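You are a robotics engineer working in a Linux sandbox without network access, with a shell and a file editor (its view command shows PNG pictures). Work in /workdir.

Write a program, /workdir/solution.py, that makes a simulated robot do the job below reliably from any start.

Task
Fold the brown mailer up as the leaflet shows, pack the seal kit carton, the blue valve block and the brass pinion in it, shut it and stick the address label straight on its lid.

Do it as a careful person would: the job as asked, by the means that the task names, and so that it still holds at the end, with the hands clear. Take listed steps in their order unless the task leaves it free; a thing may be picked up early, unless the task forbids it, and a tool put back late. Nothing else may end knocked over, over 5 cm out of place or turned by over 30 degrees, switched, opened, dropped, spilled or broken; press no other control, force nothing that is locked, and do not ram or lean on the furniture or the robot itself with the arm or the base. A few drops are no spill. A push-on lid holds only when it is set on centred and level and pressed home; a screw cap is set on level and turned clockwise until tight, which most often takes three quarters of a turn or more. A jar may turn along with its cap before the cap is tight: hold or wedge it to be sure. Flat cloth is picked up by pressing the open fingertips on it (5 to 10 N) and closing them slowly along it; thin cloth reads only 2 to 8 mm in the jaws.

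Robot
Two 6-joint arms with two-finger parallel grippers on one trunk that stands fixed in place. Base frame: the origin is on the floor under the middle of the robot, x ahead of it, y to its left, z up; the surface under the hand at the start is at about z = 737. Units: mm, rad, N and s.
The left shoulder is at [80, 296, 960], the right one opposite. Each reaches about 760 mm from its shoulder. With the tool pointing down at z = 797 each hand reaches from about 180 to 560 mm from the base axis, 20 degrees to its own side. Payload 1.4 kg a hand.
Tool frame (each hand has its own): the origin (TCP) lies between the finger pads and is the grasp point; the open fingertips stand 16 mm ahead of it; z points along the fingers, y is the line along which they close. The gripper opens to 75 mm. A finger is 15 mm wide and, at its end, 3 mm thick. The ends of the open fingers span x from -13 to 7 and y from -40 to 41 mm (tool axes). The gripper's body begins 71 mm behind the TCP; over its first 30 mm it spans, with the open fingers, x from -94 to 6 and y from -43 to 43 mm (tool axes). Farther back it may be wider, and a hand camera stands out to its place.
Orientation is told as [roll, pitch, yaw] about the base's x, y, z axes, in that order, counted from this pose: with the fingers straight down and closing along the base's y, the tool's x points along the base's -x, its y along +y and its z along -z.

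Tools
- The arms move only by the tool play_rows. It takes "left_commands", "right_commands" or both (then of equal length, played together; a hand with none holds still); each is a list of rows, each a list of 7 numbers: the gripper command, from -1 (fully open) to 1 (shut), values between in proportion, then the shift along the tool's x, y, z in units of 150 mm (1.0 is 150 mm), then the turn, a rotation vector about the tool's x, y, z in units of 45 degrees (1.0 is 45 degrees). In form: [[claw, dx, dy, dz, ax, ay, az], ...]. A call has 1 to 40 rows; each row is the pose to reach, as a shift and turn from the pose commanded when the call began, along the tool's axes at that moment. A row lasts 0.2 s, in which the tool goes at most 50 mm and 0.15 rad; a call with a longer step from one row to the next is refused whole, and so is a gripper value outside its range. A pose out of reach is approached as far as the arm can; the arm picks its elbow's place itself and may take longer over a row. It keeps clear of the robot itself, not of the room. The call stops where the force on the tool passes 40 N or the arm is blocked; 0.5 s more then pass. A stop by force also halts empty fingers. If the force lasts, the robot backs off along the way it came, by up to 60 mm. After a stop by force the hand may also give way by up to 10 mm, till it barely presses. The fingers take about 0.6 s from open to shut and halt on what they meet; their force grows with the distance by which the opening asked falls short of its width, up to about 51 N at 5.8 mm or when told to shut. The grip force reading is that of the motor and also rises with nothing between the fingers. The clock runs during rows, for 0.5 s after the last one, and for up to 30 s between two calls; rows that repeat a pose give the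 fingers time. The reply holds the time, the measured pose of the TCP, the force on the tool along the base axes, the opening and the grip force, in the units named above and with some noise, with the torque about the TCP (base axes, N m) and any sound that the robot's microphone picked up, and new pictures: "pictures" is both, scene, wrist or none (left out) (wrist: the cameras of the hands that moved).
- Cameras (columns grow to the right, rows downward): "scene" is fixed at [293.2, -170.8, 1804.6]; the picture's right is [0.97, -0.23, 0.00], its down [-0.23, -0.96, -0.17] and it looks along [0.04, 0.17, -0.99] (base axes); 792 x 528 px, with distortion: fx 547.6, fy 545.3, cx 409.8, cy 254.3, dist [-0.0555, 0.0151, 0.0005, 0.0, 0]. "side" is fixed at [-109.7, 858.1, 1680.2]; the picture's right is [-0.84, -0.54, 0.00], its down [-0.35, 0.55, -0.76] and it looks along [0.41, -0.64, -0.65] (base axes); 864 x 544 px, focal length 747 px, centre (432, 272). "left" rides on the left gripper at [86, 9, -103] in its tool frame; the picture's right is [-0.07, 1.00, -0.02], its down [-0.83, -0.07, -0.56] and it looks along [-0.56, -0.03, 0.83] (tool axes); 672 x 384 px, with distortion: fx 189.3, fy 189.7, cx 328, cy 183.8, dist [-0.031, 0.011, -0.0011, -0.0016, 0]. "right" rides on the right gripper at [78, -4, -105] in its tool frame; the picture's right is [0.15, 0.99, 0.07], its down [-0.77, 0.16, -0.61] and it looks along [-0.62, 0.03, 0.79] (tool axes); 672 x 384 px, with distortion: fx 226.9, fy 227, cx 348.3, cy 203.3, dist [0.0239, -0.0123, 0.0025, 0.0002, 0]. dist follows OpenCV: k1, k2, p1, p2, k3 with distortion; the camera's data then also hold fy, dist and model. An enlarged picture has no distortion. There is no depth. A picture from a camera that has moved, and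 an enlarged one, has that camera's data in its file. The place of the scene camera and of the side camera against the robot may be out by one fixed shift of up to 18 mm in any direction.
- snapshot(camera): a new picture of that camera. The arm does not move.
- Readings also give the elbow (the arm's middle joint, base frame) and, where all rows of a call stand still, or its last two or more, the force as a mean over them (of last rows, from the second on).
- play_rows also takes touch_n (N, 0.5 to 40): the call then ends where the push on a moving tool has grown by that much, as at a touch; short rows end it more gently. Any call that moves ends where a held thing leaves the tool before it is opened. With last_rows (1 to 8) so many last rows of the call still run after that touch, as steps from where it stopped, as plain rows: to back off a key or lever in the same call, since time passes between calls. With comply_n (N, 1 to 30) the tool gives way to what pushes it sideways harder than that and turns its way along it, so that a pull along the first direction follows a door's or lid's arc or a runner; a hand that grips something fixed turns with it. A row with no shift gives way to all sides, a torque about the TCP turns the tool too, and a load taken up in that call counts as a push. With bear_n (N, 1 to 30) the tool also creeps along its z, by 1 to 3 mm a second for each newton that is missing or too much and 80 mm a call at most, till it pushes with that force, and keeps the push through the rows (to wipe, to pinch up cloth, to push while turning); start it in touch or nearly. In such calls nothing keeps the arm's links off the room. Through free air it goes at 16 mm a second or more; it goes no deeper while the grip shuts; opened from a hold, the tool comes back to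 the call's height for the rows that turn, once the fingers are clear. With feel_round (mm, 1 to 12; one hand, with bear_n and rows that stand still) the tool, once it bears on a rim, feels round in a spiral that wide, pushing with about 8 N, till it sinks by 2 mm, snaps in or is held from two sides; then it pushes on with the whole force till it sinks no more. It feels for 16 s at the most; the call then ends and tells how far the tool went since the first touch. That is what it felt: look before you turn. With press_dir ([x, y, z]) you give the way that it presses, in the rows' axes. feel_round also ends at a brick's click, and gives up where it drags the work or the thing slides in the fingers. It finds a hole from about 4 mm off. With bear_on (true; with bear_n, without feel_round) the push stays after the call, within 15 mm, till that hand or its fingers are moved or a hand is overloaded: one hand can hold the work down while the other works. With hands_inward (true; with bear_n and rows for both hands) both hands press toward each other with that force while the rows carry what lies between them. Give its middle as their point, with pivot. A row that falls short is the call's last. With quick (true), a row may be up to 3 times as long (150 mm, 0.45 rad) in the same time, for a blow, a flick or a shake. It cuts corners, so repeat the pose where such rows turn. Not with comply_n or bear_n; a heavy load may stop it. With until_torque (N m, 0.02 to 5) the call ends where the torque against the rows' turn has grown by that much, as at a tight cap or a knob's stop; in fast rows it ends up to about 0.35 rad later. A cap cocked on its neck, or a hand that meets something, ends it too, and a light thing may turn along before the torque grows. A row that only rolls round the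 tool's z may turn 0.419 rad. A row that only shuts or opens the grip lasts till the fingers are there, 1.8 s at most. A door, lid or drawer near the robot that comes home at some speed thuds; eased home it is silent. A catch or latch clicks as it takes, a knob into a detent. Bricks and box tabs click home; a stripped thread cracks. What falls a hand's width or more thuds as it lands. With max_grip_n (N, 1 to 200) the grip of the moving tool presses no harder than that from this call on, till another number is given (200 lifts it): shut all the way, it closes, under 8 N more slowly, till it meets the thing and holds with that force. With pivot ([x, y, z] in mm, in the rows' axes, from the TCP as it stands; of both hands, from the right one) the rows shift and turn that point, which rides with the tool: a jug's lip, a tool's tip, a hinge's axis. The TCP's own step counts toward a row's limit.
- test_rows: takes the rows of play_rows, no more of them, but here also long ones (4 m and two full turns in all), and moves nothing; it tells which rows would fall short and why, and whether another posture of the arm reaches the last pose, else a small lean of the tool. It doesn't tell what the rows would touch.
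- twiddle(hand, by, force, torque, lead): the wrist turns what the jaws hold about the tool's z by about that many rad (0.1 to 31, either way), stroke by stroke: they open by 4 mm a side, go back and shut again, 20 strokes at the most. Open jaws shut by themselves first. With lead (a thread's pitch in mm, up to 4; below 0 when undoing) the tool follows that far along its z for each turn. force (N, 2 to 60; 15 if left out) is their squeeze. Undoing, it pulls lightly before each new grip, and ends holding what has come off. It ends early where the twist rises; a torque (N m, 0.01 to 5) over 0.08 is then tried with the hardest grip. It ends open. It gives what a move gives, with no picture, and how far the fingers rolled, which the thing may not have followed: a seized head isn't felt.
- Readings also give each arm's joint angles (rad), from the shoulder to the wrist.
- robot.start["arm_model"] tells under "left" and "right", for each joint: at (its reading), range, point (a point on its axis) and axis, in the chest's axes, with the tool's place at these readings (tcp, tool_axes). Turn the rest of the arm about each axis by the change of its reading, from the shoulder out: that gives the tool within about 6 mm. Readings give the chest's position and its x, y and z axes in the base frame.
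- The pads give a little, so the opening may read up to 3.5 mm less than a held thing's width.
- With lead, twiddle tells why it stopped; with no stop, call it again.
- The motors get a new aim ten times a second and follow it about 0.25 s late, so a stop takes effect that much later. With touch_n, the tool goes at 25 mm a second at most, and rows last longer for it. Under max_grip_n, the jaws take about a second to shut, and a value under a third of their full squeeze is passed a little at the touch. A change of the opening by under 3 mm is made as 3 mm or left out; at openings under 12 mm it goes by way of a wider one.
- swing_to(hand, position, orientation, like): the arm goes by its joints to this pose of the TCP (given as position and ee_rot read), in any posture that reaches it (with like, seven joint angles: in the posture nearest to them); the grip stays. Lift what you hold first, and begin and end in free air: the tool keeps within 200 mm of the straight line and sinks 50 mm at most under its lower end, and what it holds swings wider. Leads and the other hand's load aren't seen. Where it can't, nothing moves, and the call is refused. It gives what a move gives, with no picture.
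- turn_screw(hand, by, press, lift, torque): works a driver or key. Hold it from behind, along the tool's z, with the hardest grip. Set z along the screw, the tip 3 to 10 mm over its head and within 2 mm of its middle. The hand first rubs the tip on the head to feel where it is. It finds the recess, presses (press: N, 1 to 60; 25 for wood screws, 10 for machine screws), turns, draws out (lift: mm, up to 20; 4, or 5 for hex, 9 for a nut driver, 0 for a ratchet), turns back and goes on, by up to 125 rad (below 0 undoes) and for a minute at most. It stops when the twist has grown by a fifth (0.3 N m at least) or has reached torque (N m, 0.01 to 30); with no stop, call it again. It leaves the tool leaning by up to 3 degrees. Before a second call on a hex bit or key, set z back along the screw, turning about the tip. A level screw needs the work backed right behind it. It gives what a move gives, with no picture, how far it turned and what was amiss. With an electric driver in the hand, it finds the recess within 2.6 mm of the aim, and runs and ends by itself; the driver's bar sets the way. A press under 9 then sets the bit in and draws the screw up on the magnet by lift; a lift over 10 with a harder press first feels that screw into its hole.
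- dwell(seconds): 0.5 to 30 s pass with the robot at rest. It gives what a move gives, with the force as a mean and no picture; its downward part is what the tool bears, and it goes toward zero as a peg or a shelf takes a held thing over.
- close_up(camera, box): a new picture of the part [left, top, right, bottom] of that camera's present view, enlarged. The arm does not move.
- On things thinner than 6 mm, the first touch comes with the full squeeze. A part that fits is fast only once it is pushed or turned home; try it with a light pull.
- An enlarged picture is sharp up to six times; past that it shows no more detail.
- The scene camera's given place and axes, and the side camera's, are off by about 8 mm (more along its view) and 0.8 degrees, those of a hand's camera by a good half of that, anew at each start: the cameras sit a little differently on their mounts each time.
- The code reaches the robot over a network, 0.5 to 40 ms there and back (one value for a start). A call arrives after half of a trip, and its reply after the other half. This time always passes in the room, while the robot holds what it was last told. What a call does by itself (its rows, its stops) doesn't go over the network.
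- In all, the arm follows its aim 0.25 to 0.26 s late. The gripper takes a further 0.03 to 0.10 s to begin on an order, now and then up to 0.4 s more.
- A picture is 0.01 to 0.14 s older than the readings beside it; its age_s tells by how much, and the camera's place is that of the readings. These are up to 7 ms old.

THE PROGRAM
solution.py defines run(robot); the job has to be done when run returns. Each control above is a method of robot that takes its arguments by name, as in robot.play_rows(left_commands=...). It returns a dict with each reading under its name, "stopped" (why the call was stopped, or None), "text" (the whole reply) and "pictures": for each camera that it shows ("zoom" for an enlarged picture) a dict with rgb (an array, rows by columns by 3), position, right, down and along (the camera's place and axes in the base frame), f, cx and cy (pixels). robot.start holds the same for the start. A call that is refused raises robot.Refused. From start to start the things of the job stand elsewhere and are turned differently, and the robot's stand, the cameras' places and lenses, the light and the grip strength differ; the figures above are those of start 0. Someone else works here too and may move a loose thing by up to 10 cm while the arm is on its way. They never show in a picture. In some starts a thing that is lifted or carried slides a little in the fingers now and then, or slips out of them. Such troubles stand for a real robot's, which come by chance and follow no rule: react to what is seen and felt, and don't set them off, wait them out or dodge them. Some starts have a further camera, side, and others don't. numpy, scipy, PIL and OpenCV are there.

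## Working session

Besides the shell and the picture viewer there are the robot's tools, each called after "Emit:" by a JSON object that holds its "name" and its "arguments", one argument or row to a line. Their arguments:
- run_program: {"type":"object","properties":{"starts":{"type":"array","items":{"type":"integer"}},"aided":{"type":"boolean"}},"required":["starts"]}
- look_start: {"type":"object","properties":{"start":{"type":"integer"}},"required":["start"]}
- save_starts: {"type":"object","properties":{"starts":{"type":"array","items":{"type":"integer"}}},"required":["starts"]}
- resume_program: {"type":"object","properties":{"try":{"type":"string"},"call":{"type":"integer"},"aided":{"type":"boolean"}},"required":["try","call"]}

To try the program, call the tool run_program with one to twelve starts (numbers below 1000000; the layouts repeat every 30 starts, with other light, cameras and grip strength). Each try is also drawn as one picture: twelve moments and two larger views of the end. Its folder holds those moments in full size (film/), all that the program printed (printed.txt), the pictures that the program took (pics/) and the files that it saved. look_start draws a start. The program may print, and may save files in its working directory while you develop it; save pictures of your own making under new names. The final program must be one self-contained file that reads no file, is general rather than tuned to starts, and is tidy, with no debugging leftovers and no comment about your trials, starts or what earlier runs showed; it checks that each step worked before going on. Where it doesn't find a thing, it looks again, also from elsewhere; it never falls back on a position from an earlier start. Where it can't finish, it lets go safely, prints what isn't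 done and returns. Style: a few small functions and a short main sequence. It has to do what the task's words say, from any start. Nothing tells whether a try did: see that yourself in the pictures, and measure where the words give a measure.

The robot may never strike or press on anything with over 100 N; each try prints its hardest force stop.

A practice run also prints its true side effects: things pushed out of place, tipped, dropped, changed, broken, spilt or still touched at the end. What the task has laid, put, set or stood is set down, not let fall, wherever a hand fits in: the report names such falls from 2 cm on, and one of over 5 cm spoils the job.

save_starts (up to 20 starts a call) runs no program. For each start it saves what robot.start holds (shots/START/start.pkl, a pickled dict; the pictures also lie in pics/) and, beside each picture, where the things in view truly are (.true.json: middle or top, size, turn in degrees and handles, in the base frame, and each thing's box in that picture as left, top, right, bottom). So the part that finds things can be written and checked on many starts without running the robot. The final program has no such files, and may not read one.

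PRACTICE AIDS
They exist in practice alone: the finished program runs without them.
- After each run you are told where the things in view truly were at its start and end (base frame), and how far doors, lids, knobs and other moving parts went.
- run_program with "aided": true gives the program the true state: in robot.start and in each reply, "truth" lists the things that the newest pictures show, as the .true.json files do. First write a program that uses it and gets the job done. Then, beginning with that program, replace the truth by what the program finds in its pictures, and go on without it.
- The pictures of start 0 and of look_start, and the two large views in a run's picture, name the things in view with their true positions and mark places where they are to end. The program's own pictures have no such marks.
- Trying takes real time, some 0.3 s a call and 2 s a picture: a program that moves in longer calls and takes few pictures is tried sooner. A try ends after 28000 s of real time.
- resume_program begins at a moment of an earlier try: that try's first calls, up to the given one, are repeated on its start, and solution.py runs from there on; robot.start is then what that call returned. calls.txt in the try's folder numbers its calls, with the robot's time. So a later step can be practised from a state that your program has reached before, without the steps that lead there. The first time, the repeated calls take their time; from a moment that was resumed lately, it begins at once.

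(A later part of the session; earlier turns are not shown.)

Emit:
{"name": "resume_program", "arguments": {
  "try": "102_start242",
  "call": 269,
  "aided": true
}}

```text
start 242: the program ran to its end; ended at 529 s after 39 calls; force stops 0; side effects: none; picture: runs/104_start242/film.png
truly, at the start (base frame, mm): brown mailer middle [339.0, 9.0, 745.0], turned -102.0 degrees; seal kit carton middle [327.0, 343.0, 751.0], turned 134.0 degrees; brown mailer inside top [343.0, 8.0, 746.0], turned -102.0 degrees; blue valve block middle [507.0, 270.0, 752.0], turned -164.0 degrees; brass pinion middle [207.0, 251.0, 752.0], turned 103.0 degrees; address label middle [368.0, -452.0, 818.0], turned -61.0 degrees; brown mailer front wall middle [238.0, 30.0, 745.0], turned to 0.0 degrees (shut 90.0, open 0.0); brown mailer left inner wall middle [384.0, 229.0, 745.0], turned to 0.0 degrees (shut 90.0, open 0.0); brown mailer left wall top middle [376.0, 190.0, 745.0], turned to 0.0 degrees (shut 90.0, open 0.0); brown mailer left outer wall middle [368.0, 151.0, 745.0], turned to 0.0 degrees (shut 90.0, open 0.0); brown mailer right front ear middle [212.0, -103.0, 745.0], turned to -0.0 degrees (shut 90.0, open 0.0); brown mailer left front ear middle [266.0, 162.0, 745.0], turned to -0.0 degrees (shut 90.0, open 0.0); brown mailer right outer wall middle [310.0, -133.0, 745.0], turned to -0.0 degrees (shut 90.0, open 0.0); brown mailer right wall top middle [302.0, -172.0, 745.0], turned to 0.0 degrees (shut 90.0, open 0.0); brown mailer left back ear middle [465.0, 121.0, 745.0], turned to 0.0 degrees (shut 90.0, open 0.0); brown mailer back wall middle [440.0, -11.0, 745.0], turned to -0.0 degrees (shut 90.0, open 0.0)
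truly, at the end (base frame, mm): brown mailer middle [371.0, 49.0, 745.0], turned -95.0 degrees; seal kit carton middle [488.0, 389.0, 751.0], turned -169.0 degrees; brown mailer inside top [375.0, 49.0, 746.0], turned -95.0 degrees; blue valve block middle [464.0, 480.0, 752.0], turned -157.0 degrees; brass pinion middle [397.0, 410.0, 752.0], turned 137.0 degrees; address label middle [368.0, -452.0, 818.0], turned -61.0 degrees; brown mailer right lid wing middle [431.0, -80.0, 884.0], turned to 0.6 degrees (shut 90.0, open 0.0); brown mailer left lid wing middle [452.0, 168.0, 883.0], turned to -1.4 degrees (shut 90.0, open 0.0); brown mailer left wall top middle [380.0, 154.0, 819.0], turned to 80.5 degrees (shut 90.0, open 0.0); brown mailer right inner wall middle [353.0, -174.0, 745.0], turned to -0.0 degrees (shut 90.0, open 0.0); brown mailer right wall top middle [356.0, -135.0, 745.0], turned to 0.0 degrees (shut 90.0, open 0.0); brown mailer right front ear middle [325.0, -53.0, 781.0], turned to 88.3 degrees (shut 90.0, open 0.0); brown mailer left front ear middle [342.0, 157.0, 781.0], turned to 89.6 degrees (shut 90.0, open 0.0); brown mailer left outer wall middle [380.0, 158.0, 782.0], turned to 89.7 degrees (shut 90.0, open 0.0); brown mailer left inner wall middle [379.0, 151.0, 783.0], turned to 98.9 degrees (shut 90.0, open 0.0); brown mailer right outer wall middle [359.0, -95.0, 745.0], turned to 0.2 degrees (shut 90.0, open 0.0)
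truly, parts that move: brown mailer front wall turns from 90 (shut) to 0 (open) degrees: 0 at the start, 0 to 148.7 on the way, 87.5 at the end; brown mailer left inner wall turns from 90 (shut) to 0 (open) degrees: 0 at the start, -0.6 to 108.7 on the way, 98.9 at the end; brown mailer left wall top turns from 90 (shut) to 0 (open) degrees: 0 at the start, -1.1 to 98.1 on the way, 80.5 at the end; brown mailer left outer wall turns from 90 (shut) to 0 (open) degrees: 0 at the start, -5.5 to 89.9 on the way, 89.7 at the end; brown mailer right front ear turns from 90 (shut) to 0 (open) degrees: -0 at the start, -35.4 to 158.2 on the way, 88.3 at the end; brown mailer left front ear turns from 90 (shut) to 0 (open) degrees: -0 at the start, -35.5 to 158.8 on the way, 89.6 at the end; brown mailer right outer wall turns from 90 (shut) to 0 (open) degrees: -0 at the start, -0 to 4.6 on the way, 0.2 at the end; brown mailer right wall top turns from 90 (shut) to 0 (open) degrees: 0 at the start, 0 to 0.1 on the way, 0 at the end
```

```bash
cd /workdir; ./lg 104_start242 rollL rollR | cut -c1-170;  ./lg 102_start242 rollL rollR | sed -n '1,/^\[in/p' | cut -c1-170
```

```text
#### 104_start242
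== rollL call 269
 loc k1 0.92 [323. 59. -5.] err [0.5 -0.7 0. ] F=85 LFE=85 LBE=87 RFE=85 RBE=87
[pinch] 474 l=(104,107,41 e 0,-0,-1 w2 F0.1,-0.3,-6.6 N8) r=(-40,-229,159 e 0,-1,1 w60 F-0.1,-0.3,0.6 N1) box=316,56,745,-6,0 FW=88 LBE=88 LFE=89 RBE=87 RFE=88
[46] 476 l=(62,105,55 e 3,1,0 w2 F5.7,-0.3,-10.3 N10) BW=44
[pinch] 482 r=(66,-106,57 e -0,0,-2 w2 F-0.5,-0.1,-6.5 N6)
[ahead] 484 l=(59,105,55 e 7,1,-0 w2 F6.7,-0.5,-12.6 N9) r=(60,-108,58 e 6,2,-2 w2 F0.3,-0.2,-7.0 N8) box=368,50,745,-6,0
[91] 490 l=(-41,230,158 e 1,-0,2 w30 F-1.1,0.1,1.6 N1) r=(23,-108,40 e 5,1,-1 w2 F3.5,0.1,-9.4 N10) BW=88 FW=86 RBE=89
[tip] 491 r=(22,-111,39 e 6,1,0 w2 F3.0,1.0,-10.0 N10) box=369,50,753,-5,4 ROW=4
[edge] 497 l=(-2,227,9 e 2,8,-1 w50 F0,-5.1,-3.2 N8) r=(21,-108,39 e 7,-2,0 w2 F2.7,4.9,-9.5 N7) LOW=-5
[lift] 498 l=(-4,203,80 e 4,2,3 w50 F0.2,-3.8,0.4 N4) r=(24,-112,38 e 4,1,1 w2 F1.6,3.5,-8.3 N8) box=370,44,753,-3,5 LIW=13 LOW=10 LWT=13
[tip] 499 l=(-4,194,82 e 4,11,1 w50 F0.0,-2.1,0.6 N2) r=(25,-110,38 e 3,4,0 w2 F0.9,-0.2,-7.1 N10) box=371,45,745,-3,0 LIW=10 LOW=24 LWT=11 ROW=1
[level] 504 l=(8,56,77 e 2,2,1 w0 F0.0,0.1,-1.9 N4) box=369,44,745,-2,0 LOW=83 LWT=89 RBE=92
[tips0] 506 l=(14,79,92 e 11,-3,11 w0 F-0.2,0.4,0.6 N3) LIW=8 LOW=67 LWT=85
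[tips1] 507 l=(15,115,92 e 10,-0,8 w74 F0.0,-0.1,-0.5 N4) LOW=70 LWT=80
[tips2] 508 l=(16,109,75 e 9,-2,7 w74 F2.5,-2.1,-3.3 N3) LOW=73
[tips3] 510 l=(17,87,71 e 8,-5,7 w58 F2.2,-2.2,-3.5 N3) LOW=82
[tips4] 511 l=(19,80,62 e 6,-1,4 w58 F0.7,0.1,-2.6 N7) LOW=89 LWT=92
[tips5] 512 l=(23,79,51 e 2,3,-1 w52 F1.5,0.6,-4.4 N5) LIW=21 LWT=98
[tips6] 513 l=(25,84,40 e 0,5,-4 w42 F2.1,0.9,-5.4 N3) LIW=41
[tips7] 514 l=(25,91,24 e 0,6,-2 w28 F1.6,0.5,-4.4 N5) LIW=63
[in] 514 
[sq] 515 l=(25,104,27 e 3,1,5 w9 F-1.3,0.5,3.6 N5) r=(26,-108,40 e 2,1,-1 w2 F1.3,0.0,-7.8 N9) box=369,48,745,-3,0 LBE=90 LIW=109 LWT=72
[22] 520 l=(29,104,24 e -1,1,-4 w9 F4.7,-0.3,-14.7 N16) box=371,49,745,-4,0 LIW=100 LWT=80 RBE=90 heard: click, click
 loc k2 0.93 [378. 52. -5.] err [0.6 0.4 0.6] F=88 B=89 L=-0 RFE=85 RBE=88
 stray 0
== rollR call 308
#### 102_start242
== rollL call 269
 loc k22 0.93 [323. 59. -5.] err [-0.2 -0.5 0. ] F=85 LFE=85 LBE=88 RFE=85 RBE=87
[pinch] 477 l=(105,106,41 e -1,0,-1 w2 F0.2,-0.2,-6.7 N6)
[46] 479 l=(63,105,56 e 2,1,-0 w2 F4.3,-0.2,-9.3 N10) BW=45
[pinch] 485 r=(66,-106,58 e -1,0,-3 w2 F-0.4,0.0,-7.3 N9)
[ahead] 487 l=(60,104,56 e 6,2,-0 w2 F6.4,-0.5,-12.1 N11) r=(57,-108,59 e 9,2,-4 w2 F0.7,-0.6,-7.3 N7) box=365,51,745,-7,0 BW=41
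[91] 494 l=(-40,230,158 e -0,0,2 w30 F-0.9,0.1,1.5 N2) r=(23,-107,41 e 5,0,-2 w2 F3.7,0.1,-10.1 N12) box=368,51,745,-4,0 BW=87 RBE=89
[tip] 494 r=(22,-110,40 e 6,-1,-1 w2 F3.5,1.2,-11.0 N12) box=368,51,753,-4,4 ROW=4
[edge] 500 l=(-1,228,9 e 1,7,-1 w50 F-0.1,-5.5,-3.2 N8) r=(22,-107,40 e 6,-3,-1 w2 F3.3,5.1,-10.3 N10) box=369,49,754,-3,5 LOW=-5
[lift] 502 l=(-4,202,81 e 4,4,3 w50 F0.3,-3.6,0.5 N4) r=(25,-111,40 e 3,0,-1 w2 F2.0,3.8,-9.0 N9) box=370,44,754,-2,5 LIW=12 LOW=11 LWT=12 RBE=92
[tip] 502 l=(-3,194,83 e 3,12,1 w50 F0.0,-1.7,0.6 N2) r=(26,-109,40 e 2,3,-1 w2 F1.4,0.0,-8.0 N11) box=370,44,745,-2,0 LIW=10 LOW=25 ROW=1
[level] 508 l=(9,55,78 e 1,3,-0 w0 F0.1,0.0,-2.2 N3) box=368,43,745,-1,0 LBE=89 LOW=85 LWT=86
[in] 513 l=(23,92,21 e 2,5,1 w28 F0.6,0.5,-2.7 N2) r=(29,-115,40 e -1,8,-1 w2 F0.3,0.8,-7.1 N7) box=389,44,745,-10,0 LIW=80 LOW=89 LWT=84 RBE=86
```

```bash
cd /workdir; ls; wc -l src/*.py; cat mk; cat mkfinal; cat sm; cat lg
```

```text
__pycache__
ba.py
bends.py
cal0.py
cal1.py
cams.py
dry.py
ed.py
errs.pkl
exp
feas.py
feas2.py
final.py
fit0.py
geo.py
kin0.py
labels.pkl
labs.py
last
lay.py
lg
lim.py
mapdiff.py
mapnew.pkl
mapold.pkl
maps.py
mapset.pkl
mapset.py
mk
mkfinal
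mont.py
off.py
old
pics
plans.py
plans.txt
plans2.py
rolls.py
runs
scan
shifts.pkl
shots
sm
solution.py
src
start0
t.py
t1.py
t10.py
t11.py
t12.py
t2.py
t3.py
t4.py
t5.py
t6.py
t7.py
t8.py
t9.py
tab.py
tops.pkl
var.py
vset.py
why.py
  192 src/bench.py
  134 src/dev.py
  210 src/find.py
  261 src/fold.py
  124 src/kin.py
  106 src/label.py
   69 src/main.py
  143 src/model.py
  162 src/motion.py
  170 src/pack.py
  111 src/shut.py
  170 src/vision.py
 1852 total
#!/usr/bin/env python3
# mk exp.py [stop=STAGE] [from=RUN:STAGE]
import zlib,sys,os,base64,pickle
os.chdir('/workdir'); o=dict(a.split('=') for a in sys.argv[1:] if '=' in a); fs=[a for a in sys.argv[1:] if '=' not in a]
s=''.join(open(f).read() for f in [f'src/{n}.py' for n in 'kin motion model vision bench find fold pack shut label main dev'.split() if os.path.exists(f'src/{n}.py')]+fs)
res=None
if 'from' in o:
    run,st=o['from'].split(':'); b=open(f'runs/{run}/ck_{st}.pkl','rb').read(); res=(o.get('as',st),base64.b64encode(b).decode()); print('resume',run,'call',pickle.loads(zlib.decompress(b))['call'])
s+=f'\nRESUME={res!r}\nSTOP={o.get("stop")!r}\n'
open('solution.py','w').write(s); compile(s,'solution.py','exec'); os.system('date')
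#!/usr/bin/env python3
import re,os
os.chdir('/workdir')
s='"""Folds the mailer, packs the three parts in it, shuts it and sticks the address label on its lid."""\n'
s+=''.join(open(f'src/{n}.py').read() for n in 'kin motion model vision bench find fold pack shut label main'.split())
s=''.join(l.replace('#FINAL ','') for l in s.splitlines(True) if not l.rstrip().endswith('#DEV'))
open('solution.py','w').write(s); open('final.py','w').write(s); compile(s,'solution.py','exec')
assert not re.search(r'(?<![.\w])(log|state|shot|keep|save|spotted|located)\(',s)
print(len(s.splitlines()),'lines; longest',max(map(len,s.splitlines()))); os.system('date')
#!/bin/bash
# sm RUNPREFIX : summary
cd /workdir; date; for d in $(ls -d runs/$1* | sort -V); do echo "# $d: $(grep '^== ' $d/log.txt | tail -n 1), drags $(( $(grep -c '^\[drag' $d/log.txt) / 2 )), lifts $(grep -c '^\[lift' $d/log.txt), presses $(grep -c '^\[sq' $d/log.txt)"; grep -E '^(RETRY|EXC|VERDICT|NOTE)' $d/log.txt | sed 's/  */ /g' | cut -c1-${2:-260}; done
#!/bin/bash
# lg RUN_startN FROM TO [width]
echo "#### $1"; sed -n "/^== $2 /,/^== $3 /p" /workdir/runs/$1/log.txt | grep -v ' done\]' | sed 's/  */ /g; s/-0\.0/0/g; s/\[ /[/g' | cut -c1-${4:-170}
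```

```bash
cd /workdir; cat src/fold.py
```

```text
# ---------------------------------------------------------------- folding

# Where and how a wall is pinched, and how far apart the fingers may then be.
FRONT_WALL = vec(-67, 60, 46), attitude((0, -0.45, -1), Y), (0.8, 5)
SIDE_WALL = vec(28, 105, 22), leaning(39, 0), (6, 13)


def finger(R, gap, side):
    """From the middle between the fingertips to the one on this side."""
    return R[:, 1] * np.sign(R[:, 1] @ side) * gap / 2


def hold_down(bench, hand, x, y, R=attitude((0, -0.6, -1), Y), gap=60):
    p = vec(x, y, 3)
    bench.reach(hand, p + 95 * Z, R)
    bench.work(hand, to(p + 30 * Z, R, gap), *landing(p, 18))
    state(bench, 'hold')  #DEV


def hold_wall(bench, hand, wall, force=0):
    p, R, widths = wall
    bench.reach(hand, (p - 60 * R[:, 2]) * LEVEL + 128 * Z, R)
    bench.work(hand, to(gap=40), to(p, speed=80), to(gap=0, wait=0.6), to(force=-force * Z))
    state(bench, 'wall')  #DEV
    bench.pinches(hand, *widths, "a wall")


def leave(bench, hand, *waypoints):
    """Takes a hand out of the scene camera's way along these waypoints, or else as best it can."""
    try:
        bench.work(hand, *waypoints, to(*BESIDE))
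    except Failed as e:  #DEV
        log('NOTE leave', e); bench.withdraw(hand); bench.park(hand)  #DEV
    except Failed:
        bench.withdraw(hand)
        bench.park(hand)


def let_go(bench, hand, gap=None):
    p, back = bench.where(hand), -hand.R[:, 2] @ bench.box.R * (1, hand.sign, 1)
    leave(bench, hand, to(p), to(gap=gap, wait=0.4), to(p + 50 * back + 50 * Z))


def lift_edge(bench, hand, crease, out, length, R, angle, gap=70, stiff=True):
    """Presses one finger's pad against the cut edge of a flap that lies flat and carries it up round its crease.
    A stiff flap can be felt on the finger then."""
    pivot = crease - finger(R, gap, out)
    beside = pivot + (length + 8) * out
    bench.reach(hand, beside + 45 * Z, R)
    for down in 3, 5, 2:
        bench.work(hand, to(beside + 45 * Z, R, gap), *landing(beside, 6))
        level = (bench.where(hand) - beside) * Z
        bench.work(hand, to(pivot + length * out + level, force=-7 * out - down * Z, speed=30))
        state(bench, 'edge')  #DEV
        radius = np.clip((bench.where(hand) - pivot) @ out, length - 12, length)
        bench.work(hand, *(to(pivot + radius * toward(out, Z, a), force=-(7 if stiff else 5) * toward(out, Z, a - 20), speed=80)
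                           for a in np.arange(angle, 5, -12)[::-1]))
        state(bench, 'lift')  #DEV
        if bench.meets(hand) or not stiff:
            break


def ear_grip(end, wall, ear, slant, along=44, out=38):
    """The pose for pinching an ear at the front (-1) or back (1) end, with its wall and itself folded that far."""
    up, inward = toward(end * X, Z, wall), toward(Z, -end * X, wall)
    way = toward(Y, inward, ear)
    return vec(66.5 * end, 105, 1.5) + along * up + out * way, attitude(-toward(way, up, slant), -end * up)


def raise_front(bench, side):
    hand = getattr(bench, side)
    hold_down(bench, bench.other(hand), -25, 55)
    lift_edge(bench, hand, vec(-95, 105, 0), Y, 61.6, leaning(0, 6), 48)
    bench.work(hand, to(bench.where(hand)), to((-100, 165, 50)))
    state(bench, 'rel')  #DEV
    R = ear_grip(-1, 0, 38, 4)[1]
    bench.work(hand, to((-110, 179, 46), R, 44), to((-110, 146, 23), speed=60), to(*ear_grip(-1, 0, 36, 4), speed=40), to(gap=0, wait=0.6))
    state(bench, 'pinch')  #DEV
    bench.pinches(hand, 0.8, 5, "the front ear")
    bench.work(hand, *(to(*ear_grip(-1, a, 43, 4)) for a in (10, 20, 30)), to(wait=1))
    state(bench, 'up')  #DEV
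    bench.work(hand, to(*ear_grip(-1, 16, 38, 4)), to(gap=24, wait=0.4), to(*ear_grip(-1, 16, 38, 4, out=85)))
    R = attitude((0, -0.3, -1), -X)
    bench.work(hand, to((-110, 155, 60), R, 0), *landing(vec(-112, 156, 3), 4), to(force=-4 * Z, wait=3))
    state(bench, 'flat')  #DEV
    leave(bench, hand, to((-110, 156, 90)))
    let_go(bench, bench.other(hand))
    bench.box.folded(14, "front")


def bend_over(bench, hand, y):
    crease, R, angle = vec(-66.5, y, 0), attitude((0.1, -0.2, -1), Y), bench.box.fold["front"][0]
    hold_down(bench, bench.other(hand), 25, 37 - y, attitude((0, -0.8, -1), -X), 0)
    if angle < 45:
        lift_edge(bench, hand, crease, -X, 69, R, 60, gap=50)
    else:
        wall = crease + 56 * toward(-X, Z, angle - 5)
        bench.reach(hand, wall + 75 * Z, R)
        bench.work(hand, to(gap=50), to(wall, speed=80))
        state(bench, 'again')  #DEV
    R, pivot = attitude((0.12, -0.6, -1), Y), crease - finger(R, 20, -X) + 8 * Y
    for a, f in (80, 4), (95, 6), (110, 6.5), (125, 6), (140, 5), (152, 4), (156, 9), (158, 14):
        bench.other(hand).push = np.interp(a, (80, 110), (-13, -9)) * Z
        bench.work(hand, to(pivot + 53 * toward(-X, Z, a) + 3 * Z, R, 20, force=f * toward(Z, X, a), speed=20))
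        state(bench, a)  #DEV
    bench.work(hand, to(force=2 * toward(Z, X, 158), wait=3))
    state(bench, 'over')  #DEV
    leave(bench, hand, *(to(pivot + 58 * toward(-X, Z, a)) for a in (130, 105, 80)), to(pivot + (-10, 0, 130)))
    let_go(bench, bench.other(hand))
    bench.box.folded(85, "front")


def bend_front(bench, side, y):
    """Bends the front wall over till it stays upright, or its ears would stand too high for the side walls."""
    for _ in range(3):
        if bench.box.fold["front"] < 82.5:
            bend_over(bench, getattr(bench, side), y)
            bench.locate()


def fold_front_ear(bench, side):
    """One finger swings the ear in and squeezes it toward the wall, which the other finger backs."""
    hand = getattr(bench, side)
    R, hinge, other = FRONT_WALL[1], vec(-67, 105, 46), bench.other(hand)
    hold_wall(bench, other, FRONT_WALL, 15)

    def straddle(angle, behind):
        inner = 38 * toward(Y, X, angle) - 3 * toward(X, -Y, angle)
        return to(hinge + (inner[0] - behind) / 2 * X + inner[1] * Y, R, max(inner[0] + behind, 0), speed=60)

    bench.reach(hand, hinge + (-26, 40, 80), R)
    bench.work(hand, to(gap=0), to(hinge + (-26, 40, 0), speed=70))
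    for a, b in (20, 14), (50, 14), (75, 14), (95, 14), (120, 10), (145, 4), (160, 2):
        bench.work(hand, straddle(a, b))
        state(bench, a)  #DEV
    leave(bench, hand, to(wait=2), straddle(130, 8), straddle(100, 12), straddle(75, 12), to(hinge + (12, 15, 80)))
    let_go(bench, other, 30)
    bench.box.folded(85, side + " front ear")


def fold_back_ear(bench, side):
    hand, crease, R = getattr(bench, side), vec(90, 105, 0), leaning(4, 11)
    hold_down(bench, bench.other(hand), 30, 55)
    lift_edge(bench, hand, crease, Y, 61.6, leaning(1, 6), 60)
    for a in (85, 110, 130, 148, 160):
        bench.work(hand, to(crease - finger(R, 28, Y) + 46 * toward(Y, Z, a) + 3 * Z, R, gap=28, force=1.5 * toward(Z, -Y, a), speed=70))
        state(bench, a)  #DEV
    leave(bench, hand, to(wait=2), *(to(crease - finger(R, 28, Y) + 48 * toward(Y, Z, a)) for a in (135, 110, 80)), to(crease + 130 * Z))
    let_go(bench, bench.other(hand))
    bench.box.folded(85, side + " back ear")


def raise_back(bench, ahead):
    """The hands swing the back wall up by its ears, one after the other; the right one keeps hold.
    While both have hold and the lid is off the table, they slide the mailer ahead by so many mm."""
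    for hand, first, last, slant in (bench.left, 0, 46, -5), (bench.right, 46, 91, 45):
        p, R = ear_grip(1, first, 88, slant, 38, 38)
        bench.reach(hand, p + 50 * Z, attitude((0.2, 0, -1), -X))
        bench.work(hand, to(p + 45 * Z, R, 36), to(p, speed=80), to(gap=0, wait=0.6), to(force=-6 * Z))
        state(bench, 'pinch')  #DEV
        bench.pinches(hand, 0.8, 5, "the back ear")
        if first:
            bench.box.pose[:3] = bench.box(ahead * X)
            bench.move({each: [to(), to(each.p + ahead * bench.box.R[:, 0], speed=60), to(force=-6 * Z)] for each in bench.hands})
            state(bench, 'ahead')  #DEV
            let_go(bench, bench.left, 30)
        bench.work(hand, *(to(*ear_grip(1, wall, 88, slant, 38, 38), force=-6 * Z) for wall in np.linspace(first, last, 5)))
        state(bench, last)  #DEV
    bench.box.folded(88, "back")


def rock(bench, hand, degrees):
    """Turns a hand that holds the box about the floor's back corner on its side: about x that tips the box, about y its back wall."""
    corner, turn = bench.box(66.5, 110 * hand.sign, 0), spin(bench.box.R @ (degrees * (hand.sign, 1, 1)))
    bench.go(hand, to(corner + turn @ (hand.p - corner), turn @ hand.R, force=hand.push * Z))
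    state(bench, 'tip')  #DEV


def roll_side(bench, hand):
    """The outer finger brings the flap up and over the ears; then it backs the wall while the inner one rolls it in."""
    def astride(inner, outer):
        (y, z), (wide, rise) = np.add(inner, outer) / 2, np.subtract(outer, inner)
        return to((25, y, z), leaning(36, np.degrees(np.arctan2(-rise, wide))), np.hypot(wide, rise), -2.5 * Z, 60)

    foot, ridge, R = vec(0, 108.3, 0), vec(10, 104, 74), leaning(32, 17)
    rock(bench, bench.other(hand), -6 * X)
    lift_edge(bench, hand, foot, Y, 150, leaning(3, 18), 32, 50, stiff=False)
    rock(bench, bench.other(hand), 6 * X)
    bench.work(hand, *(to(foot + r * toward(Y, Z, a) - finger(R, 50, Y), R) for r, a in ((130, 38), (127, 52), (124, 70), (124, 86))),
               *(to(ridge + 46 * toward(Y, Z, a) - finger(R, gap, Y), R, gap, 2.5 * toward(Z, -Y, a), 60)
                 for a, gap in ((110, 50), (135, 50), (160, 50), (175, 50), (175, 0))))
    state(bench, 'level')  #DEV
    tips = [((75, 103), (76, 103)), ((78, 105), (152, 96)), ((75, 102), (138, 62)), ((58, 94), (106, 62)),
            ((52, 74), (106, 58)), ((56, 52), (108, 48)), ((68, 36), (110, 36)), ((83, 22), (111, 22))]
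    for first in 0, -1, -2, -2:
        bench.work(hand, *(astride(*pair) for pair in tips[first:]))
        state(bench, 'in')  #DEV
        bench.work(hand, to((28, 105, max(32, bench.where(hand)[2] + 7)), leaning(39, 0), 0, wait=0.6))
        state(bench, 'sq')  #DEV
        if bench.holds(hand, -1, 13):
            break


def press_tabs(bench, hand):
    """Leans the palm on the ridge of the rolled wall, which the fingers keep shut, till both tabs click.
    If they don't, the back wall is eased to and fro, as it may be in the way."""
    p, hand.contact = vec(28, 105, 20), vec(8, 0, -82)
    for force, ease in (22, 0), (28, 4), (28, 4), (28, -10), (32, 2):
        if bench.holds(hand, 6, 13):
            with suppress(Failed):
                bench.work(hand, to(gap=14), to(p, leaning(39, 0), 0, wait=0.6), *(to(force=-f * Z) for f in (2, 4, 7, 11, 16)),
                           to(force=-force * Z, wait=0.6), to(force=-12 * Z), max_grip_n=5)
            state(bench, force)  #DEV
            bench.work(hand, to(p), max_grip_n=200)
        if bench.clicks() > 1:
            break
        bench.work(hand, to(p + 12 * Z, wait=0.6))
        rock(bench, bench.other(hand), ease * Y)
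    hand.contact = 0 * X


def finish_side(bench, hand):
    bench.heard = ""
    for _ in range(4):
        roll_side(bench, hand)
        if bench.holds(hand, 6, 13):
            press_tabs(bench, hand)
        if bench.clicks():
            break
        let_go(bench, hand, 30)
    bench.expect(bench.clicks(), "the tabs have not clicked home")
    for each in bench.other(hand), hand:
        let_go(bench, each, 30)
    bench.box.folded(90, *(f"{hand.side} {panel}" for panel in ("outer", "top", "inner", "front ear", "back ear")))
    bench.box.folded(88, "front")
    bench.box.folded(0.1, "lid")


def first_side(bench, ahead):
    raise_back(bench, ahead)
    finish_side(bench, bench.left)


def second_side(bench):
    hold_wall(bench, bench.left, SIDE_WALL, 10)
    finish_side(bench, bench.right)


def shift(bench, route):
    """Slides the mailer along by a wall that stands."""
    wall, hands = (SIDE_WALL, [bench.left]) if bench.box.fold["left outer"] else (FRONT_WALL, bench.hands)
    paths = {hand: [Mailer(*pose).placed(hand.sign, *to(*wall[:2], 0, speed=80)) for pose in (bench.box.pose, *route)] for hand in hands}
    hand = max(hands, key=lambda hand: hand.room_along(paths[hand], bench.blocks))
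    hold_wall(bench, hand, wall)
    bench.box.pose[:] = route[-1]
    bench.go(hand, *paths[hand])
    bench.settle(hand)
    state(bench, 'shift')  #DEV
    let_go(bench, hand, 30)
```

```bash
cd /workdir; cat src/bench.py src/main.py src/motion.py
```

```text
# ---------------------------------------------------------------- the work bench

TABLE = ground(vec(500, 50, 0), 900, 1500, 5)
BESIDE = vec(-40, 230, 160), leaning(30, 12)  # a pose beside the mailer, out of the scene camera's way


class Bench(Arms):
    """The arms together with the cameras and with what is known of the things."""

    def __init__(self, robot):
        super().__init__(robot)
        self.box, self.label, self.parts, self.plan = Mailer(380, 0, 740, 0), Label(0, 0, 0, 0), {}, {}
        self.scene_error, self.blocks, self.free_top, self.busy, self.doubted = np.zeros(6), BODY, None, "left", 0 * X

    def view(self, hand):
        reply = self.robot.snapshot(camera=hand.side)
        return View(reply["pictures"][hand.side], hand.error, hand)

    def overview(self, middle=None, radius=None):
        """The scene camera's picture: all of it, or enlarged around a place."""
        if middle is None:
            return View(self.robot.snapshot(camera="scene")["pictures"]["scene"], self.scene_error)
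        whole = View(self.robot.start["pictures"]["scene"], self.scene_error)
        ring = whole.pixels(middle + radius * CIRCLE)
        part = np.clip([ring.min(0), ring.max(0)], 0, whole.light.shape[::-1]).astype(int)
        return View(self.robot.close_up(camera="scene", box=part.ravel().tolist())["pictures"]["zoom"], self.scene_error)

    def locate(self, hands_free=True):
        """Sees where the mailer has got to and how its creases stand; free hands get out of the view. Returns the picture."""
        for span, share in (0, 0.55), (300, 0.55), (600, 0.42):
            box = deepcopy(self.box)
            if span and hands_free:
                self.park()
            if span:
                turns = box.pose[3] + np.arange(-60, 61, 12)
                box.pose[:] = np.append(*spot(self.overview(), box.pattern(), box.pose[:3], span, span, turns)[1:])
            view = self.overview(box(60, 0, 0), 340)
            keep(self, view)  #DEV
            count = align([view], box, [(box.pose, (20, 20, 0, 6))] + [(angle, 8) for angle in box.fold.values() if angle % 90])
            located(self, view, count / len(silhouette(box.faces(), view.camera()[0], 0)[0]), box)  #DEV
            if count > share * len(silhouette(box.faces(), view.camera()[0], 0)[0]):
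                self.box = box
                return view
        raise Failed("the mailer is not to be seen as it should be")

    def check_folds(self):
        """Sees to it that no card shows any more where the folded panels lay."""
        view, points = self.locate(), self.box(ground(100 * X, 480, 520, 5).reshape(-1, 3))
        brown = sample(view.brown, view.pixels(points)[None])[0]
        card = [covered(self.box.faces(), view.camera()[0], points + 8 * way) for way in CIRCLE[::3]]
        bare = covered(Mailer(*self.box.pose).faces(), self.box(1e4 * Z), points) & ~np.any(card, 0) & (self.inland(points) > 10)
        limit = (np.nanpercentile(brown[np.all(card, 0)], 75) + np.nanmedian(brown[~np.any(card, 0)])) / 2
        log('  stray', 25 * (brown[bare] > limit).sum())  #DEV
        self.expect(25 * (brown[bare] > limit).sum() < 1500, "a flap has not stayed folded")

    def pale(self, field):
        """The points of a field over the shut lid where no brown card shows."""
        view = self.overview(self.box(0, 0, 75), 200)
        brown = sample(view.brown, view.pixels(self.box(field)))
        return field[ndimage.binary_opening(brown < np.percentile(brown, 85) - 0.25, iterations=3)]

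    def free_end(self, hand):
        """How far the label, which slopes down over the lid, stands out of the fingers, and how far to their left.
        Where it does not show against the lid, it is taken to sit as it was gripped."""
        tips, slope = self.box.local(hand.at), spin(39 * Y)
        patch = (self.pale(tips + ground(59 * X, 68, 150, 1) @ slope.T) - tips) @ slope
        log('  free end', len(patch), len(patch) and (patch[:, 0].max().round(), patch[:, 1].mean().round(1)))  #DEV
        shows = 1800 < len(patch) < 4100 and patch[:, 0].max() < 90
        return (patch[:, 0].max(), patch[:, 1].mean()) if shows else Label.free_end

    def inland(self, points):
        """How far points are from the table's edge and from whatever stands on it for good."""
        return ndimage.map_coordinates(self.free_top, np.moveaxis(points - TABLE[0, 0], -1, 0)[:2] / 5, order=1, cval=-99)

    def easiest(self, hand, choices, path, enough=12, blocks=None):
        """Returns the first choice whose path(choice) leaves the hand enough room, or else the best one; and that room."""
        rooms = []
        for choice in choices:
            rooms.append(hand.room_along(path(choice), blocks or self.blocks))
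            if rooms[-1] > enough:
                break
        return choices[np.argmax(rooms)], max(rooms)

    def work(self, hand, *waypoints, **options):
        """Plays waypoints given in the mailer's axes. If the other hand holds it down, that one braces against the push."""
        steps, other = {hand: hand.steps(self.box.placed(hand.sign, *w) for w in waypoints)}, self.other(hand)
        self.busy = hand.side
        if other.push[2] < -5:
            steps[other] = [(other.p, other.R, other.gap, other.push * Z - 0.65 * force * LEVEL) for *_, force in steps[hand]]
        self.play(steps, **options)

    def other(self, hand):
        return self.right if hand is self.left else self.left

    def above(self, hand, p):
        """A place over p that is higher than the things on the table, and easier to reach."""
        return p + max(0, self.box.pose[2] + 130 - p[2]) * (Z + (vec(330, 300 * hand.sign, 0) - p) * LEVEL / 700)

    def travel(self, hand, p, R):
        start, end = self.above(hand, hand.p), self.above(hand, p)
        if start[2] > hand.p[2] + 5:
            self.go(hand, to(start))
        self.swing(hand, end, R)
        if end[2] > p[2] + 5:
            self.go(hand, to(p))

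    def reach(self, hand, p, R):
        self.travel(hand, *self.box.placed(hand.sign, p, R)[:2])

    def where(self, hand):
        return self.box.local(hand.at) * (1, hand.sign, 1)

    def meets(self, hand):
        """Whether something stands against the hand's push."""
        return hand.force @ unit(hand.push) > 1.6

    def clicks(self):
        return self.heard.count("click")

    def holds(self, hand, least, most):
        return least < hand.width < most

    def pinches(self, hand, least, most, what):
        self.expect(self.holds(hand, least, most), f"the fingers are {hand.width:.0f} mm apart on {what}")
        hand.pinching = True

    def park(self, *hands):
        for hand in hands or self.hands:
            if not hand.parked:
                self.travel(hand, *hand.rest)

    def withdraw(self, hand):
        """Lets go of whatever the hand has, a part only after setting it down, and backs out."""
        if hand.gap == 0 and hand.width > 20:
            with suppress(Failed):
                self.go(hand, to(hand.at * LEVEL + (self.box.pose[2] + 3) * Z), touch_n=10)
        with suppress(Failed):
            self.go(hand, to(hand.at, hand.axes), to(gap=min(hand.width + 14, 75), wait=0.6), to(hand.at - 45 * hand.axes[:, 2], speed=60))
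        with suppress(Failed):
            self.go(hand, to(self.above(hand, hand.p) + 10 * hand.sign * Y), max_grip_n=200)

    def retreat(self):
        """Takes both hands away, the one that holds the work last."""
        for hand in sorted(self.hands, key=lambda hand: hand.side != self.busy):
            if not hand.parked:
                self.withdraw(hand)
        self.park()

    def expect(self, condition, complaint):
        if not condition:
            raise Failed(complaint)


class Rehearsal(Bench):
    """Goes through a step in thought only, and notes the hands' poses from where the mailer lies at first."""

    def __init__(self, bench, box):
        super().__init__(bench.robot)
        self.box, self.origin, self.label, self.blocks, self.poses = deepcopy(box), box(0, 0, 0), bench.label, bench.blocks, {}
        for hand, real in zip(self.hands, bench.hands):
            hand.error, hand.p, hand.R = real.error, *box.placed(hand.sign, *BESIDE)[:2]

    def play(self, steps, **options):
        for hand in steps:
            for hand.p, hand.R, hand.gap, hand.push in steps[hand]:
                hand.reading = hand.aim_for(hand.p, hand.R, 0 * X)
                for p, R in (hand.p, hand.R), hand.aim_for(hand.p, hand.R, hand.push):
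                    roughly = hand.sign, *p // 12, *R.ravel() // 0.15, hand.gap // 15
                    self.poses[roughly] = hand.sign, p - self.origin, R, hand.gap

    def swing(self, hand, p, R):
        self.play({hand: [(p, R, hand.gap, 0 * X)]})

    def locate(self):
        pass

    def meets(self, hand):
        return True

    def clicks(self):
        return 2

    def free_end(self, hand):
        return Label.free_end

    def holds(self, hand, least, most):
        return True

    def expect(self, condition, complaint):
        pass


# ---------------------------------------------------------------- the job

SIDES = "right", "left"

# For each step: how the mailer is slid to its place, what is fetched for it, and the ways of doing it.
STEPS = {
    "raise the front wall": (drag, None, [partial(raise_front, side=side) for side in SIDES]),
    "bend the front wall": (drag, None, [partial(bend_front, side=side, y=y) for y in (42, 80) for side in SIDES]),
    **{f"fold the {side} front ear": (shift, None, [partial(fold_front_ear, side=side)]) for side in SIDES[::-1]},
    **{f"fold the {side} back ear": (shift, None, [partial(fold_back_ear, side=side)]) for side in SIDES},
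    "roll the left wall": (shift, None, [partial(first_side, ahead=ahead) for ahead in (0, 30, 60)]),
    "roll the right wall": (shift, None, [second_side]),
    **{"pack the " + name: (shift, partial(fetch, name=name), [partial(stow, name=name)]) for name in PARTS},
    "shut the lid": (shift, None, [shut_lid]),
    "stick the label on": (partial(drag, grip=vec(0, 85, 75)), peel_label, [stick_label]),
    "rub the label down": (partial(drag, grip=vec(0, 85, 75)), None, [rub_label])}


def lay_out(bench):
    """Brings the flat blank to its first place, and has a closer look at it there."""
    clear_parts(bench)
    bench.park()
    bench.locate()
    make_room(bench, next(iter(STEPS)))
    calibrate(bench, bench.box)


def carry_out(bench, name):
    get = STEPS[name][1]
    bench.locate()
    make_room(bench, name)
    if get:
        get(bench)
        with suppress(Failed):  # the loaded arm may hide the mailer
            bench.locate(hands_free=False)
    bench.plan[name].action(bench)
    bench.check_folds()
    del bench.plan[name]


def persist(bench, step):
    """Does a step. If it fails, the hands back off and it is begun anew from how the mailer lies then."""
    before = deepcopy(bench.box.fold)
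    for _ in range(2):
        try:  #DEV
            return step(bench)  #DEV
        except Failed as e:  #DEV
            failure(bench, 'RETRY', e)  #DEV
        #FINAL with suppress(Failed):
        #FINAL     return step(bench)
        bench.retreat()
        bench.box.fold = deepcopy(before)
    step(bench)


def run(robot):
    bench = Bench(robot)
    job = {"find the things": survey, "plan the work": make_plan, "lay the blank out": lay_out,
           **{name: partial(carry_out, name=name) for name in STEPS}, "check the label": check_label}
    try:
        for name in list(job):
            persist(bench, job[name])
            del job[name]
    except Exception as trouble:
        print(f"Stopped: {trouble}. Not done: {', '.join(job)}.")
        with suppress(Failed):
            bench.retreat()


def to(p=None, R=None, gap=None, force=0 * X, speed=150, wait=0):
    """A waypoint of the fingertips and the force they press with there; a pose or gap left out stays."""
    return p, R, gap, force, speed, wait


def landing(p, force):
    """Waypoints that set the fingertips down softly and then press."""
    return to(p + 12 * Z, speed=90), to(p - 8 * Z, speed=34), to(p, force=-force * Z)


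class Hand:
    """One arm. `at` and `axes` tell where its fingertips are; `p`, `R`, `gap` and `push` what they were told."""

    def __init__(self, side, reading):
        self.side, self.sign = side, 1 if side == "left" else -1
        self.error = np.zeros(17)  # joint zeros, shift and tilt of the shoulder, shift and turn of the camera
        self.rest = vec(0, 540 * self.sign, 960), attitude(-Z, -Y * self.sign)
        self.read(reading)
        self.gap, self.pinching = self.width, False
        self.relax()

    def read(self, reading):
        R = Rotation.from_euler("xyz", reading[self.side + "_ee_rot"]).as_matrix() @ DOWN
        self.reading = reading[self.side + "_position"] + R @ TIP, R
        self.width = reading[self.side + "_grip_width"]

    def relax(self):
        self.aim, self.push = self.reading, 0 * X
        self.contact = 0 * X  # from the fingertips to where the hand presses, in its own axes
        self.p, self.R = self.true(*self.aim)

    @property
    def at(self):
        return self.true(*self.reading)[0]

    @property
    def axes(self):
        return self.true(*self.reading)[1]

    @property
    def parked(self):
        return np.linalg.norm(self.p - self.rest[0]) < 20

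    @property
    def force(self):
        """What the fingertips press with, reckoned from how far the joints are bent."""
        q = joints(self.sign, *self.reading)
        points, axes = chain(self.sign, q)
        return np.linalg.pinv(np.cross(axes, self.reading[0] - points) / STIFFNESS[:, None]) @ (joints(self.sign, *self.aim) - q)

    def true(self, p, R):
        """The true pose that goes with one read from the motors."""
        p, R = bent(self.sign, p, R, self.error[:6])
        root, tilt = shoulder(self.sign), spin([*self.error[9:11], 0])
        return root + self.error[6:9] + tilt @ (p - root), tilt @ R

    def aim_for(self, p, R, force):
        """The pose to tell the motors, so that the soft joints press with `force` at the true pose (p, R)."""
        root, tilt = shoulder(self.sign), spin([*self.error[9:11], 0])
        p, R = root + (p - root - self.error[6:9]) @ tilt, tilt.T @ R
        points, axes = chain(self.sign, joints(self.sign, p, R))
        return bent(self.sign, p, R, np.cross(axes, p + R @ self.contact - points) @ force / STIFFNESS - self.error[:6])

    def order(self, p, R, gap, force):
        """The same, but kept off the robot's chest."""
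        p, R = self.aim_for(p, R, force)
        return p + max(0, 11 - outside(p + skin(gap) @ R.T, *CHEST)) * X, R

    def steps(self, waypoints, start=None):
        """One (place, axes, gap, force) for each row along the waypoints."""
        steps = [start or (self.p, self.R, self.gap, self.push)]
        for *goal, speed, wait in waypoints:
            p, R, gap, force = steps[-1]
            p1, R1, gap1, force1 = (old if new is None else new for old, new in zip(steps[-1], goal))
            turn = Rotation.from_matrix(R.T @ R1).as_rotvec(degrees=True)
            (a, A), (b, B) = self.aim_for(p, R, force), self.aim_for(p1, R1, force1)
            count = max(np.linalg.norm(p1 - p) / (0.2 * speed), np.linalg.norm(b - a) / 35,
                        Rotation.from_matrix(A.T @ B).magnitude() / 0.12, abs(gap1 - gap) / 25, 1)
            for k in np.linspace(0, 1, int(np.ceil(count)) + 1)[1:]:
                steps.append((p + (p1 - p) * k, R @ spin(turn * k), gap + (gap1 - gap) * k, force + (force1 - force) * k))
            steps += steps[-1:] * round(wait / 0.2)
        return steps[1:]

    def room_along(self, waypoints, blocks):
        return min(room(blocks, self.sign, *pose, gap)
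                   for p, R, gap, force in self.steps(waypoints, waypoints[0][:4]) for pose in ((p, R), self.aim_for(p, R, force)))

    def row(self, *step):
        (p0, R0), (p, R), gap = self.aim, self.order(*step), step[2]
        shift = (p - R @ TIP - p0 + R0 @ TIP) @ R0 / 150
        turn = Rotation.from_matrix(R0.T @ R).as_rotvec(degrees=True) / 45
        return [float(v) for v in (np.clip(1 - gap / 37.5, -1, 1), *shift, *turn)]


class Arms:
    def __init__(self, robot):
        self.robot, self.heard = robot, ""
        self.left, self.right = self.hands = [Hand(side, robot.start) for side in ("left", "right")]

    def note(self, reply):
        """Takes the readings from a reply. Whether a thing has left the fingers is judged by their width."""
        self.heard += reply["text"]
        for hand in self.hands:
            hand.read(reply)
            if reply["stopped"]:
                hand.relax()
        if reply["stopped"] and "left the tool" not in reply["stopped"]:
            raise Failed(reply["stopped"])
        if any(float(mm) > 18 for mm in re.findall(r"short by ([\d.]+) mm", reply["text"])):
            raise Failed("a pose was out of reach")
        for hand in self.hands:
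            if hand.pinching and (hand.gap or hand.width < 0.8):
                hand.pinching = False
                if not hand.gap:
                    raise Failed("the card has slipped out of the fingers")

    def swing(self, hand, p, R, detour=True):
        """Goes through free air by the joints."""
        place, axes = aim = hand.order(p, R, hand.gap, 0 * X)
        angles = Rotation.from_matrix(axes @ DOWN).as_euler("xyz")
        try:
            self.note(self.robot.swing_to(hand=hand.side, position=(place - axes @ TIP).tolist(), orientation=angles.tolist()))
        except self.robot.Refused as refusal:
            if not detour:
                raise Failed(refusal) from None
            for pose in (vec(300, 380 * hand.sign, 940), DOWN), (p, R):
                self.swing(hand, *pose, detour=False)
        hand.p, hand.R, hand.push, hand.aim = p, R, 0 * X, aim

    def move(self, paths, **options):
        """Plays {hand: waypoints} together."""
        self.play({hand: hand.steps(path) for hand, path in paths.items()}, **options)

    def play(self, steps, **options):
        """Plays {hand: steps}, in as many calls as it takes."""
        count = min(max(map(len, steps.values())), 40)
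        part = {hand: steps.get(hand) or hand.steps([to(force=None)]) for hand in self.hands}
        part = {hand: (s + s[-1:] * count)[:count] for hand, s in part.items()}
        try:
            reply = self.robot.play_rows(**{h.side + "_commands": [h.row(*step) for step in s] for h, s in part.items()}, **options)
        except self.robot.Refused as refusal:
            raise Failed(refusal) from None
        done = max(map(int, re.findall(r"row (\d+)", reply["stopped"] or reply["text"])), default=count)
        if reply["stopped"] or 'short by' in reply["text"]: log('NOTE', done, count, (reply["stopped"] or re.search('(left|right) hand out.*', reply["text"])[0].replace('out of reach, approached as far as the arm can', ''))[:150])  #DEV
        for hand, s in part.items():
            hand.p, hand.R, hand.gap, hand.push = s[done - 1]
            hand.aim = hand.order(*s[done - 1])
        self.note(reply)
        rest = {hand: hand.steps([to(*s[done - 1])] if reply["stopped"] else []) + steps.get(hand, [])[done:] for hand, s in part.items()}
        if any(rest.values()):
            self.play(rest, **options)

    def go(self, hand, *waypoints, **options):
        self.move({hand: waypoints}, **options)

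    def settle(self, hand):
        """Makes up for what friction keeps a free hand short of its goal, and returns that much."""
        short = hand.p - hand.at
        self.go(hand, to(hand.p + short))
        return short
```

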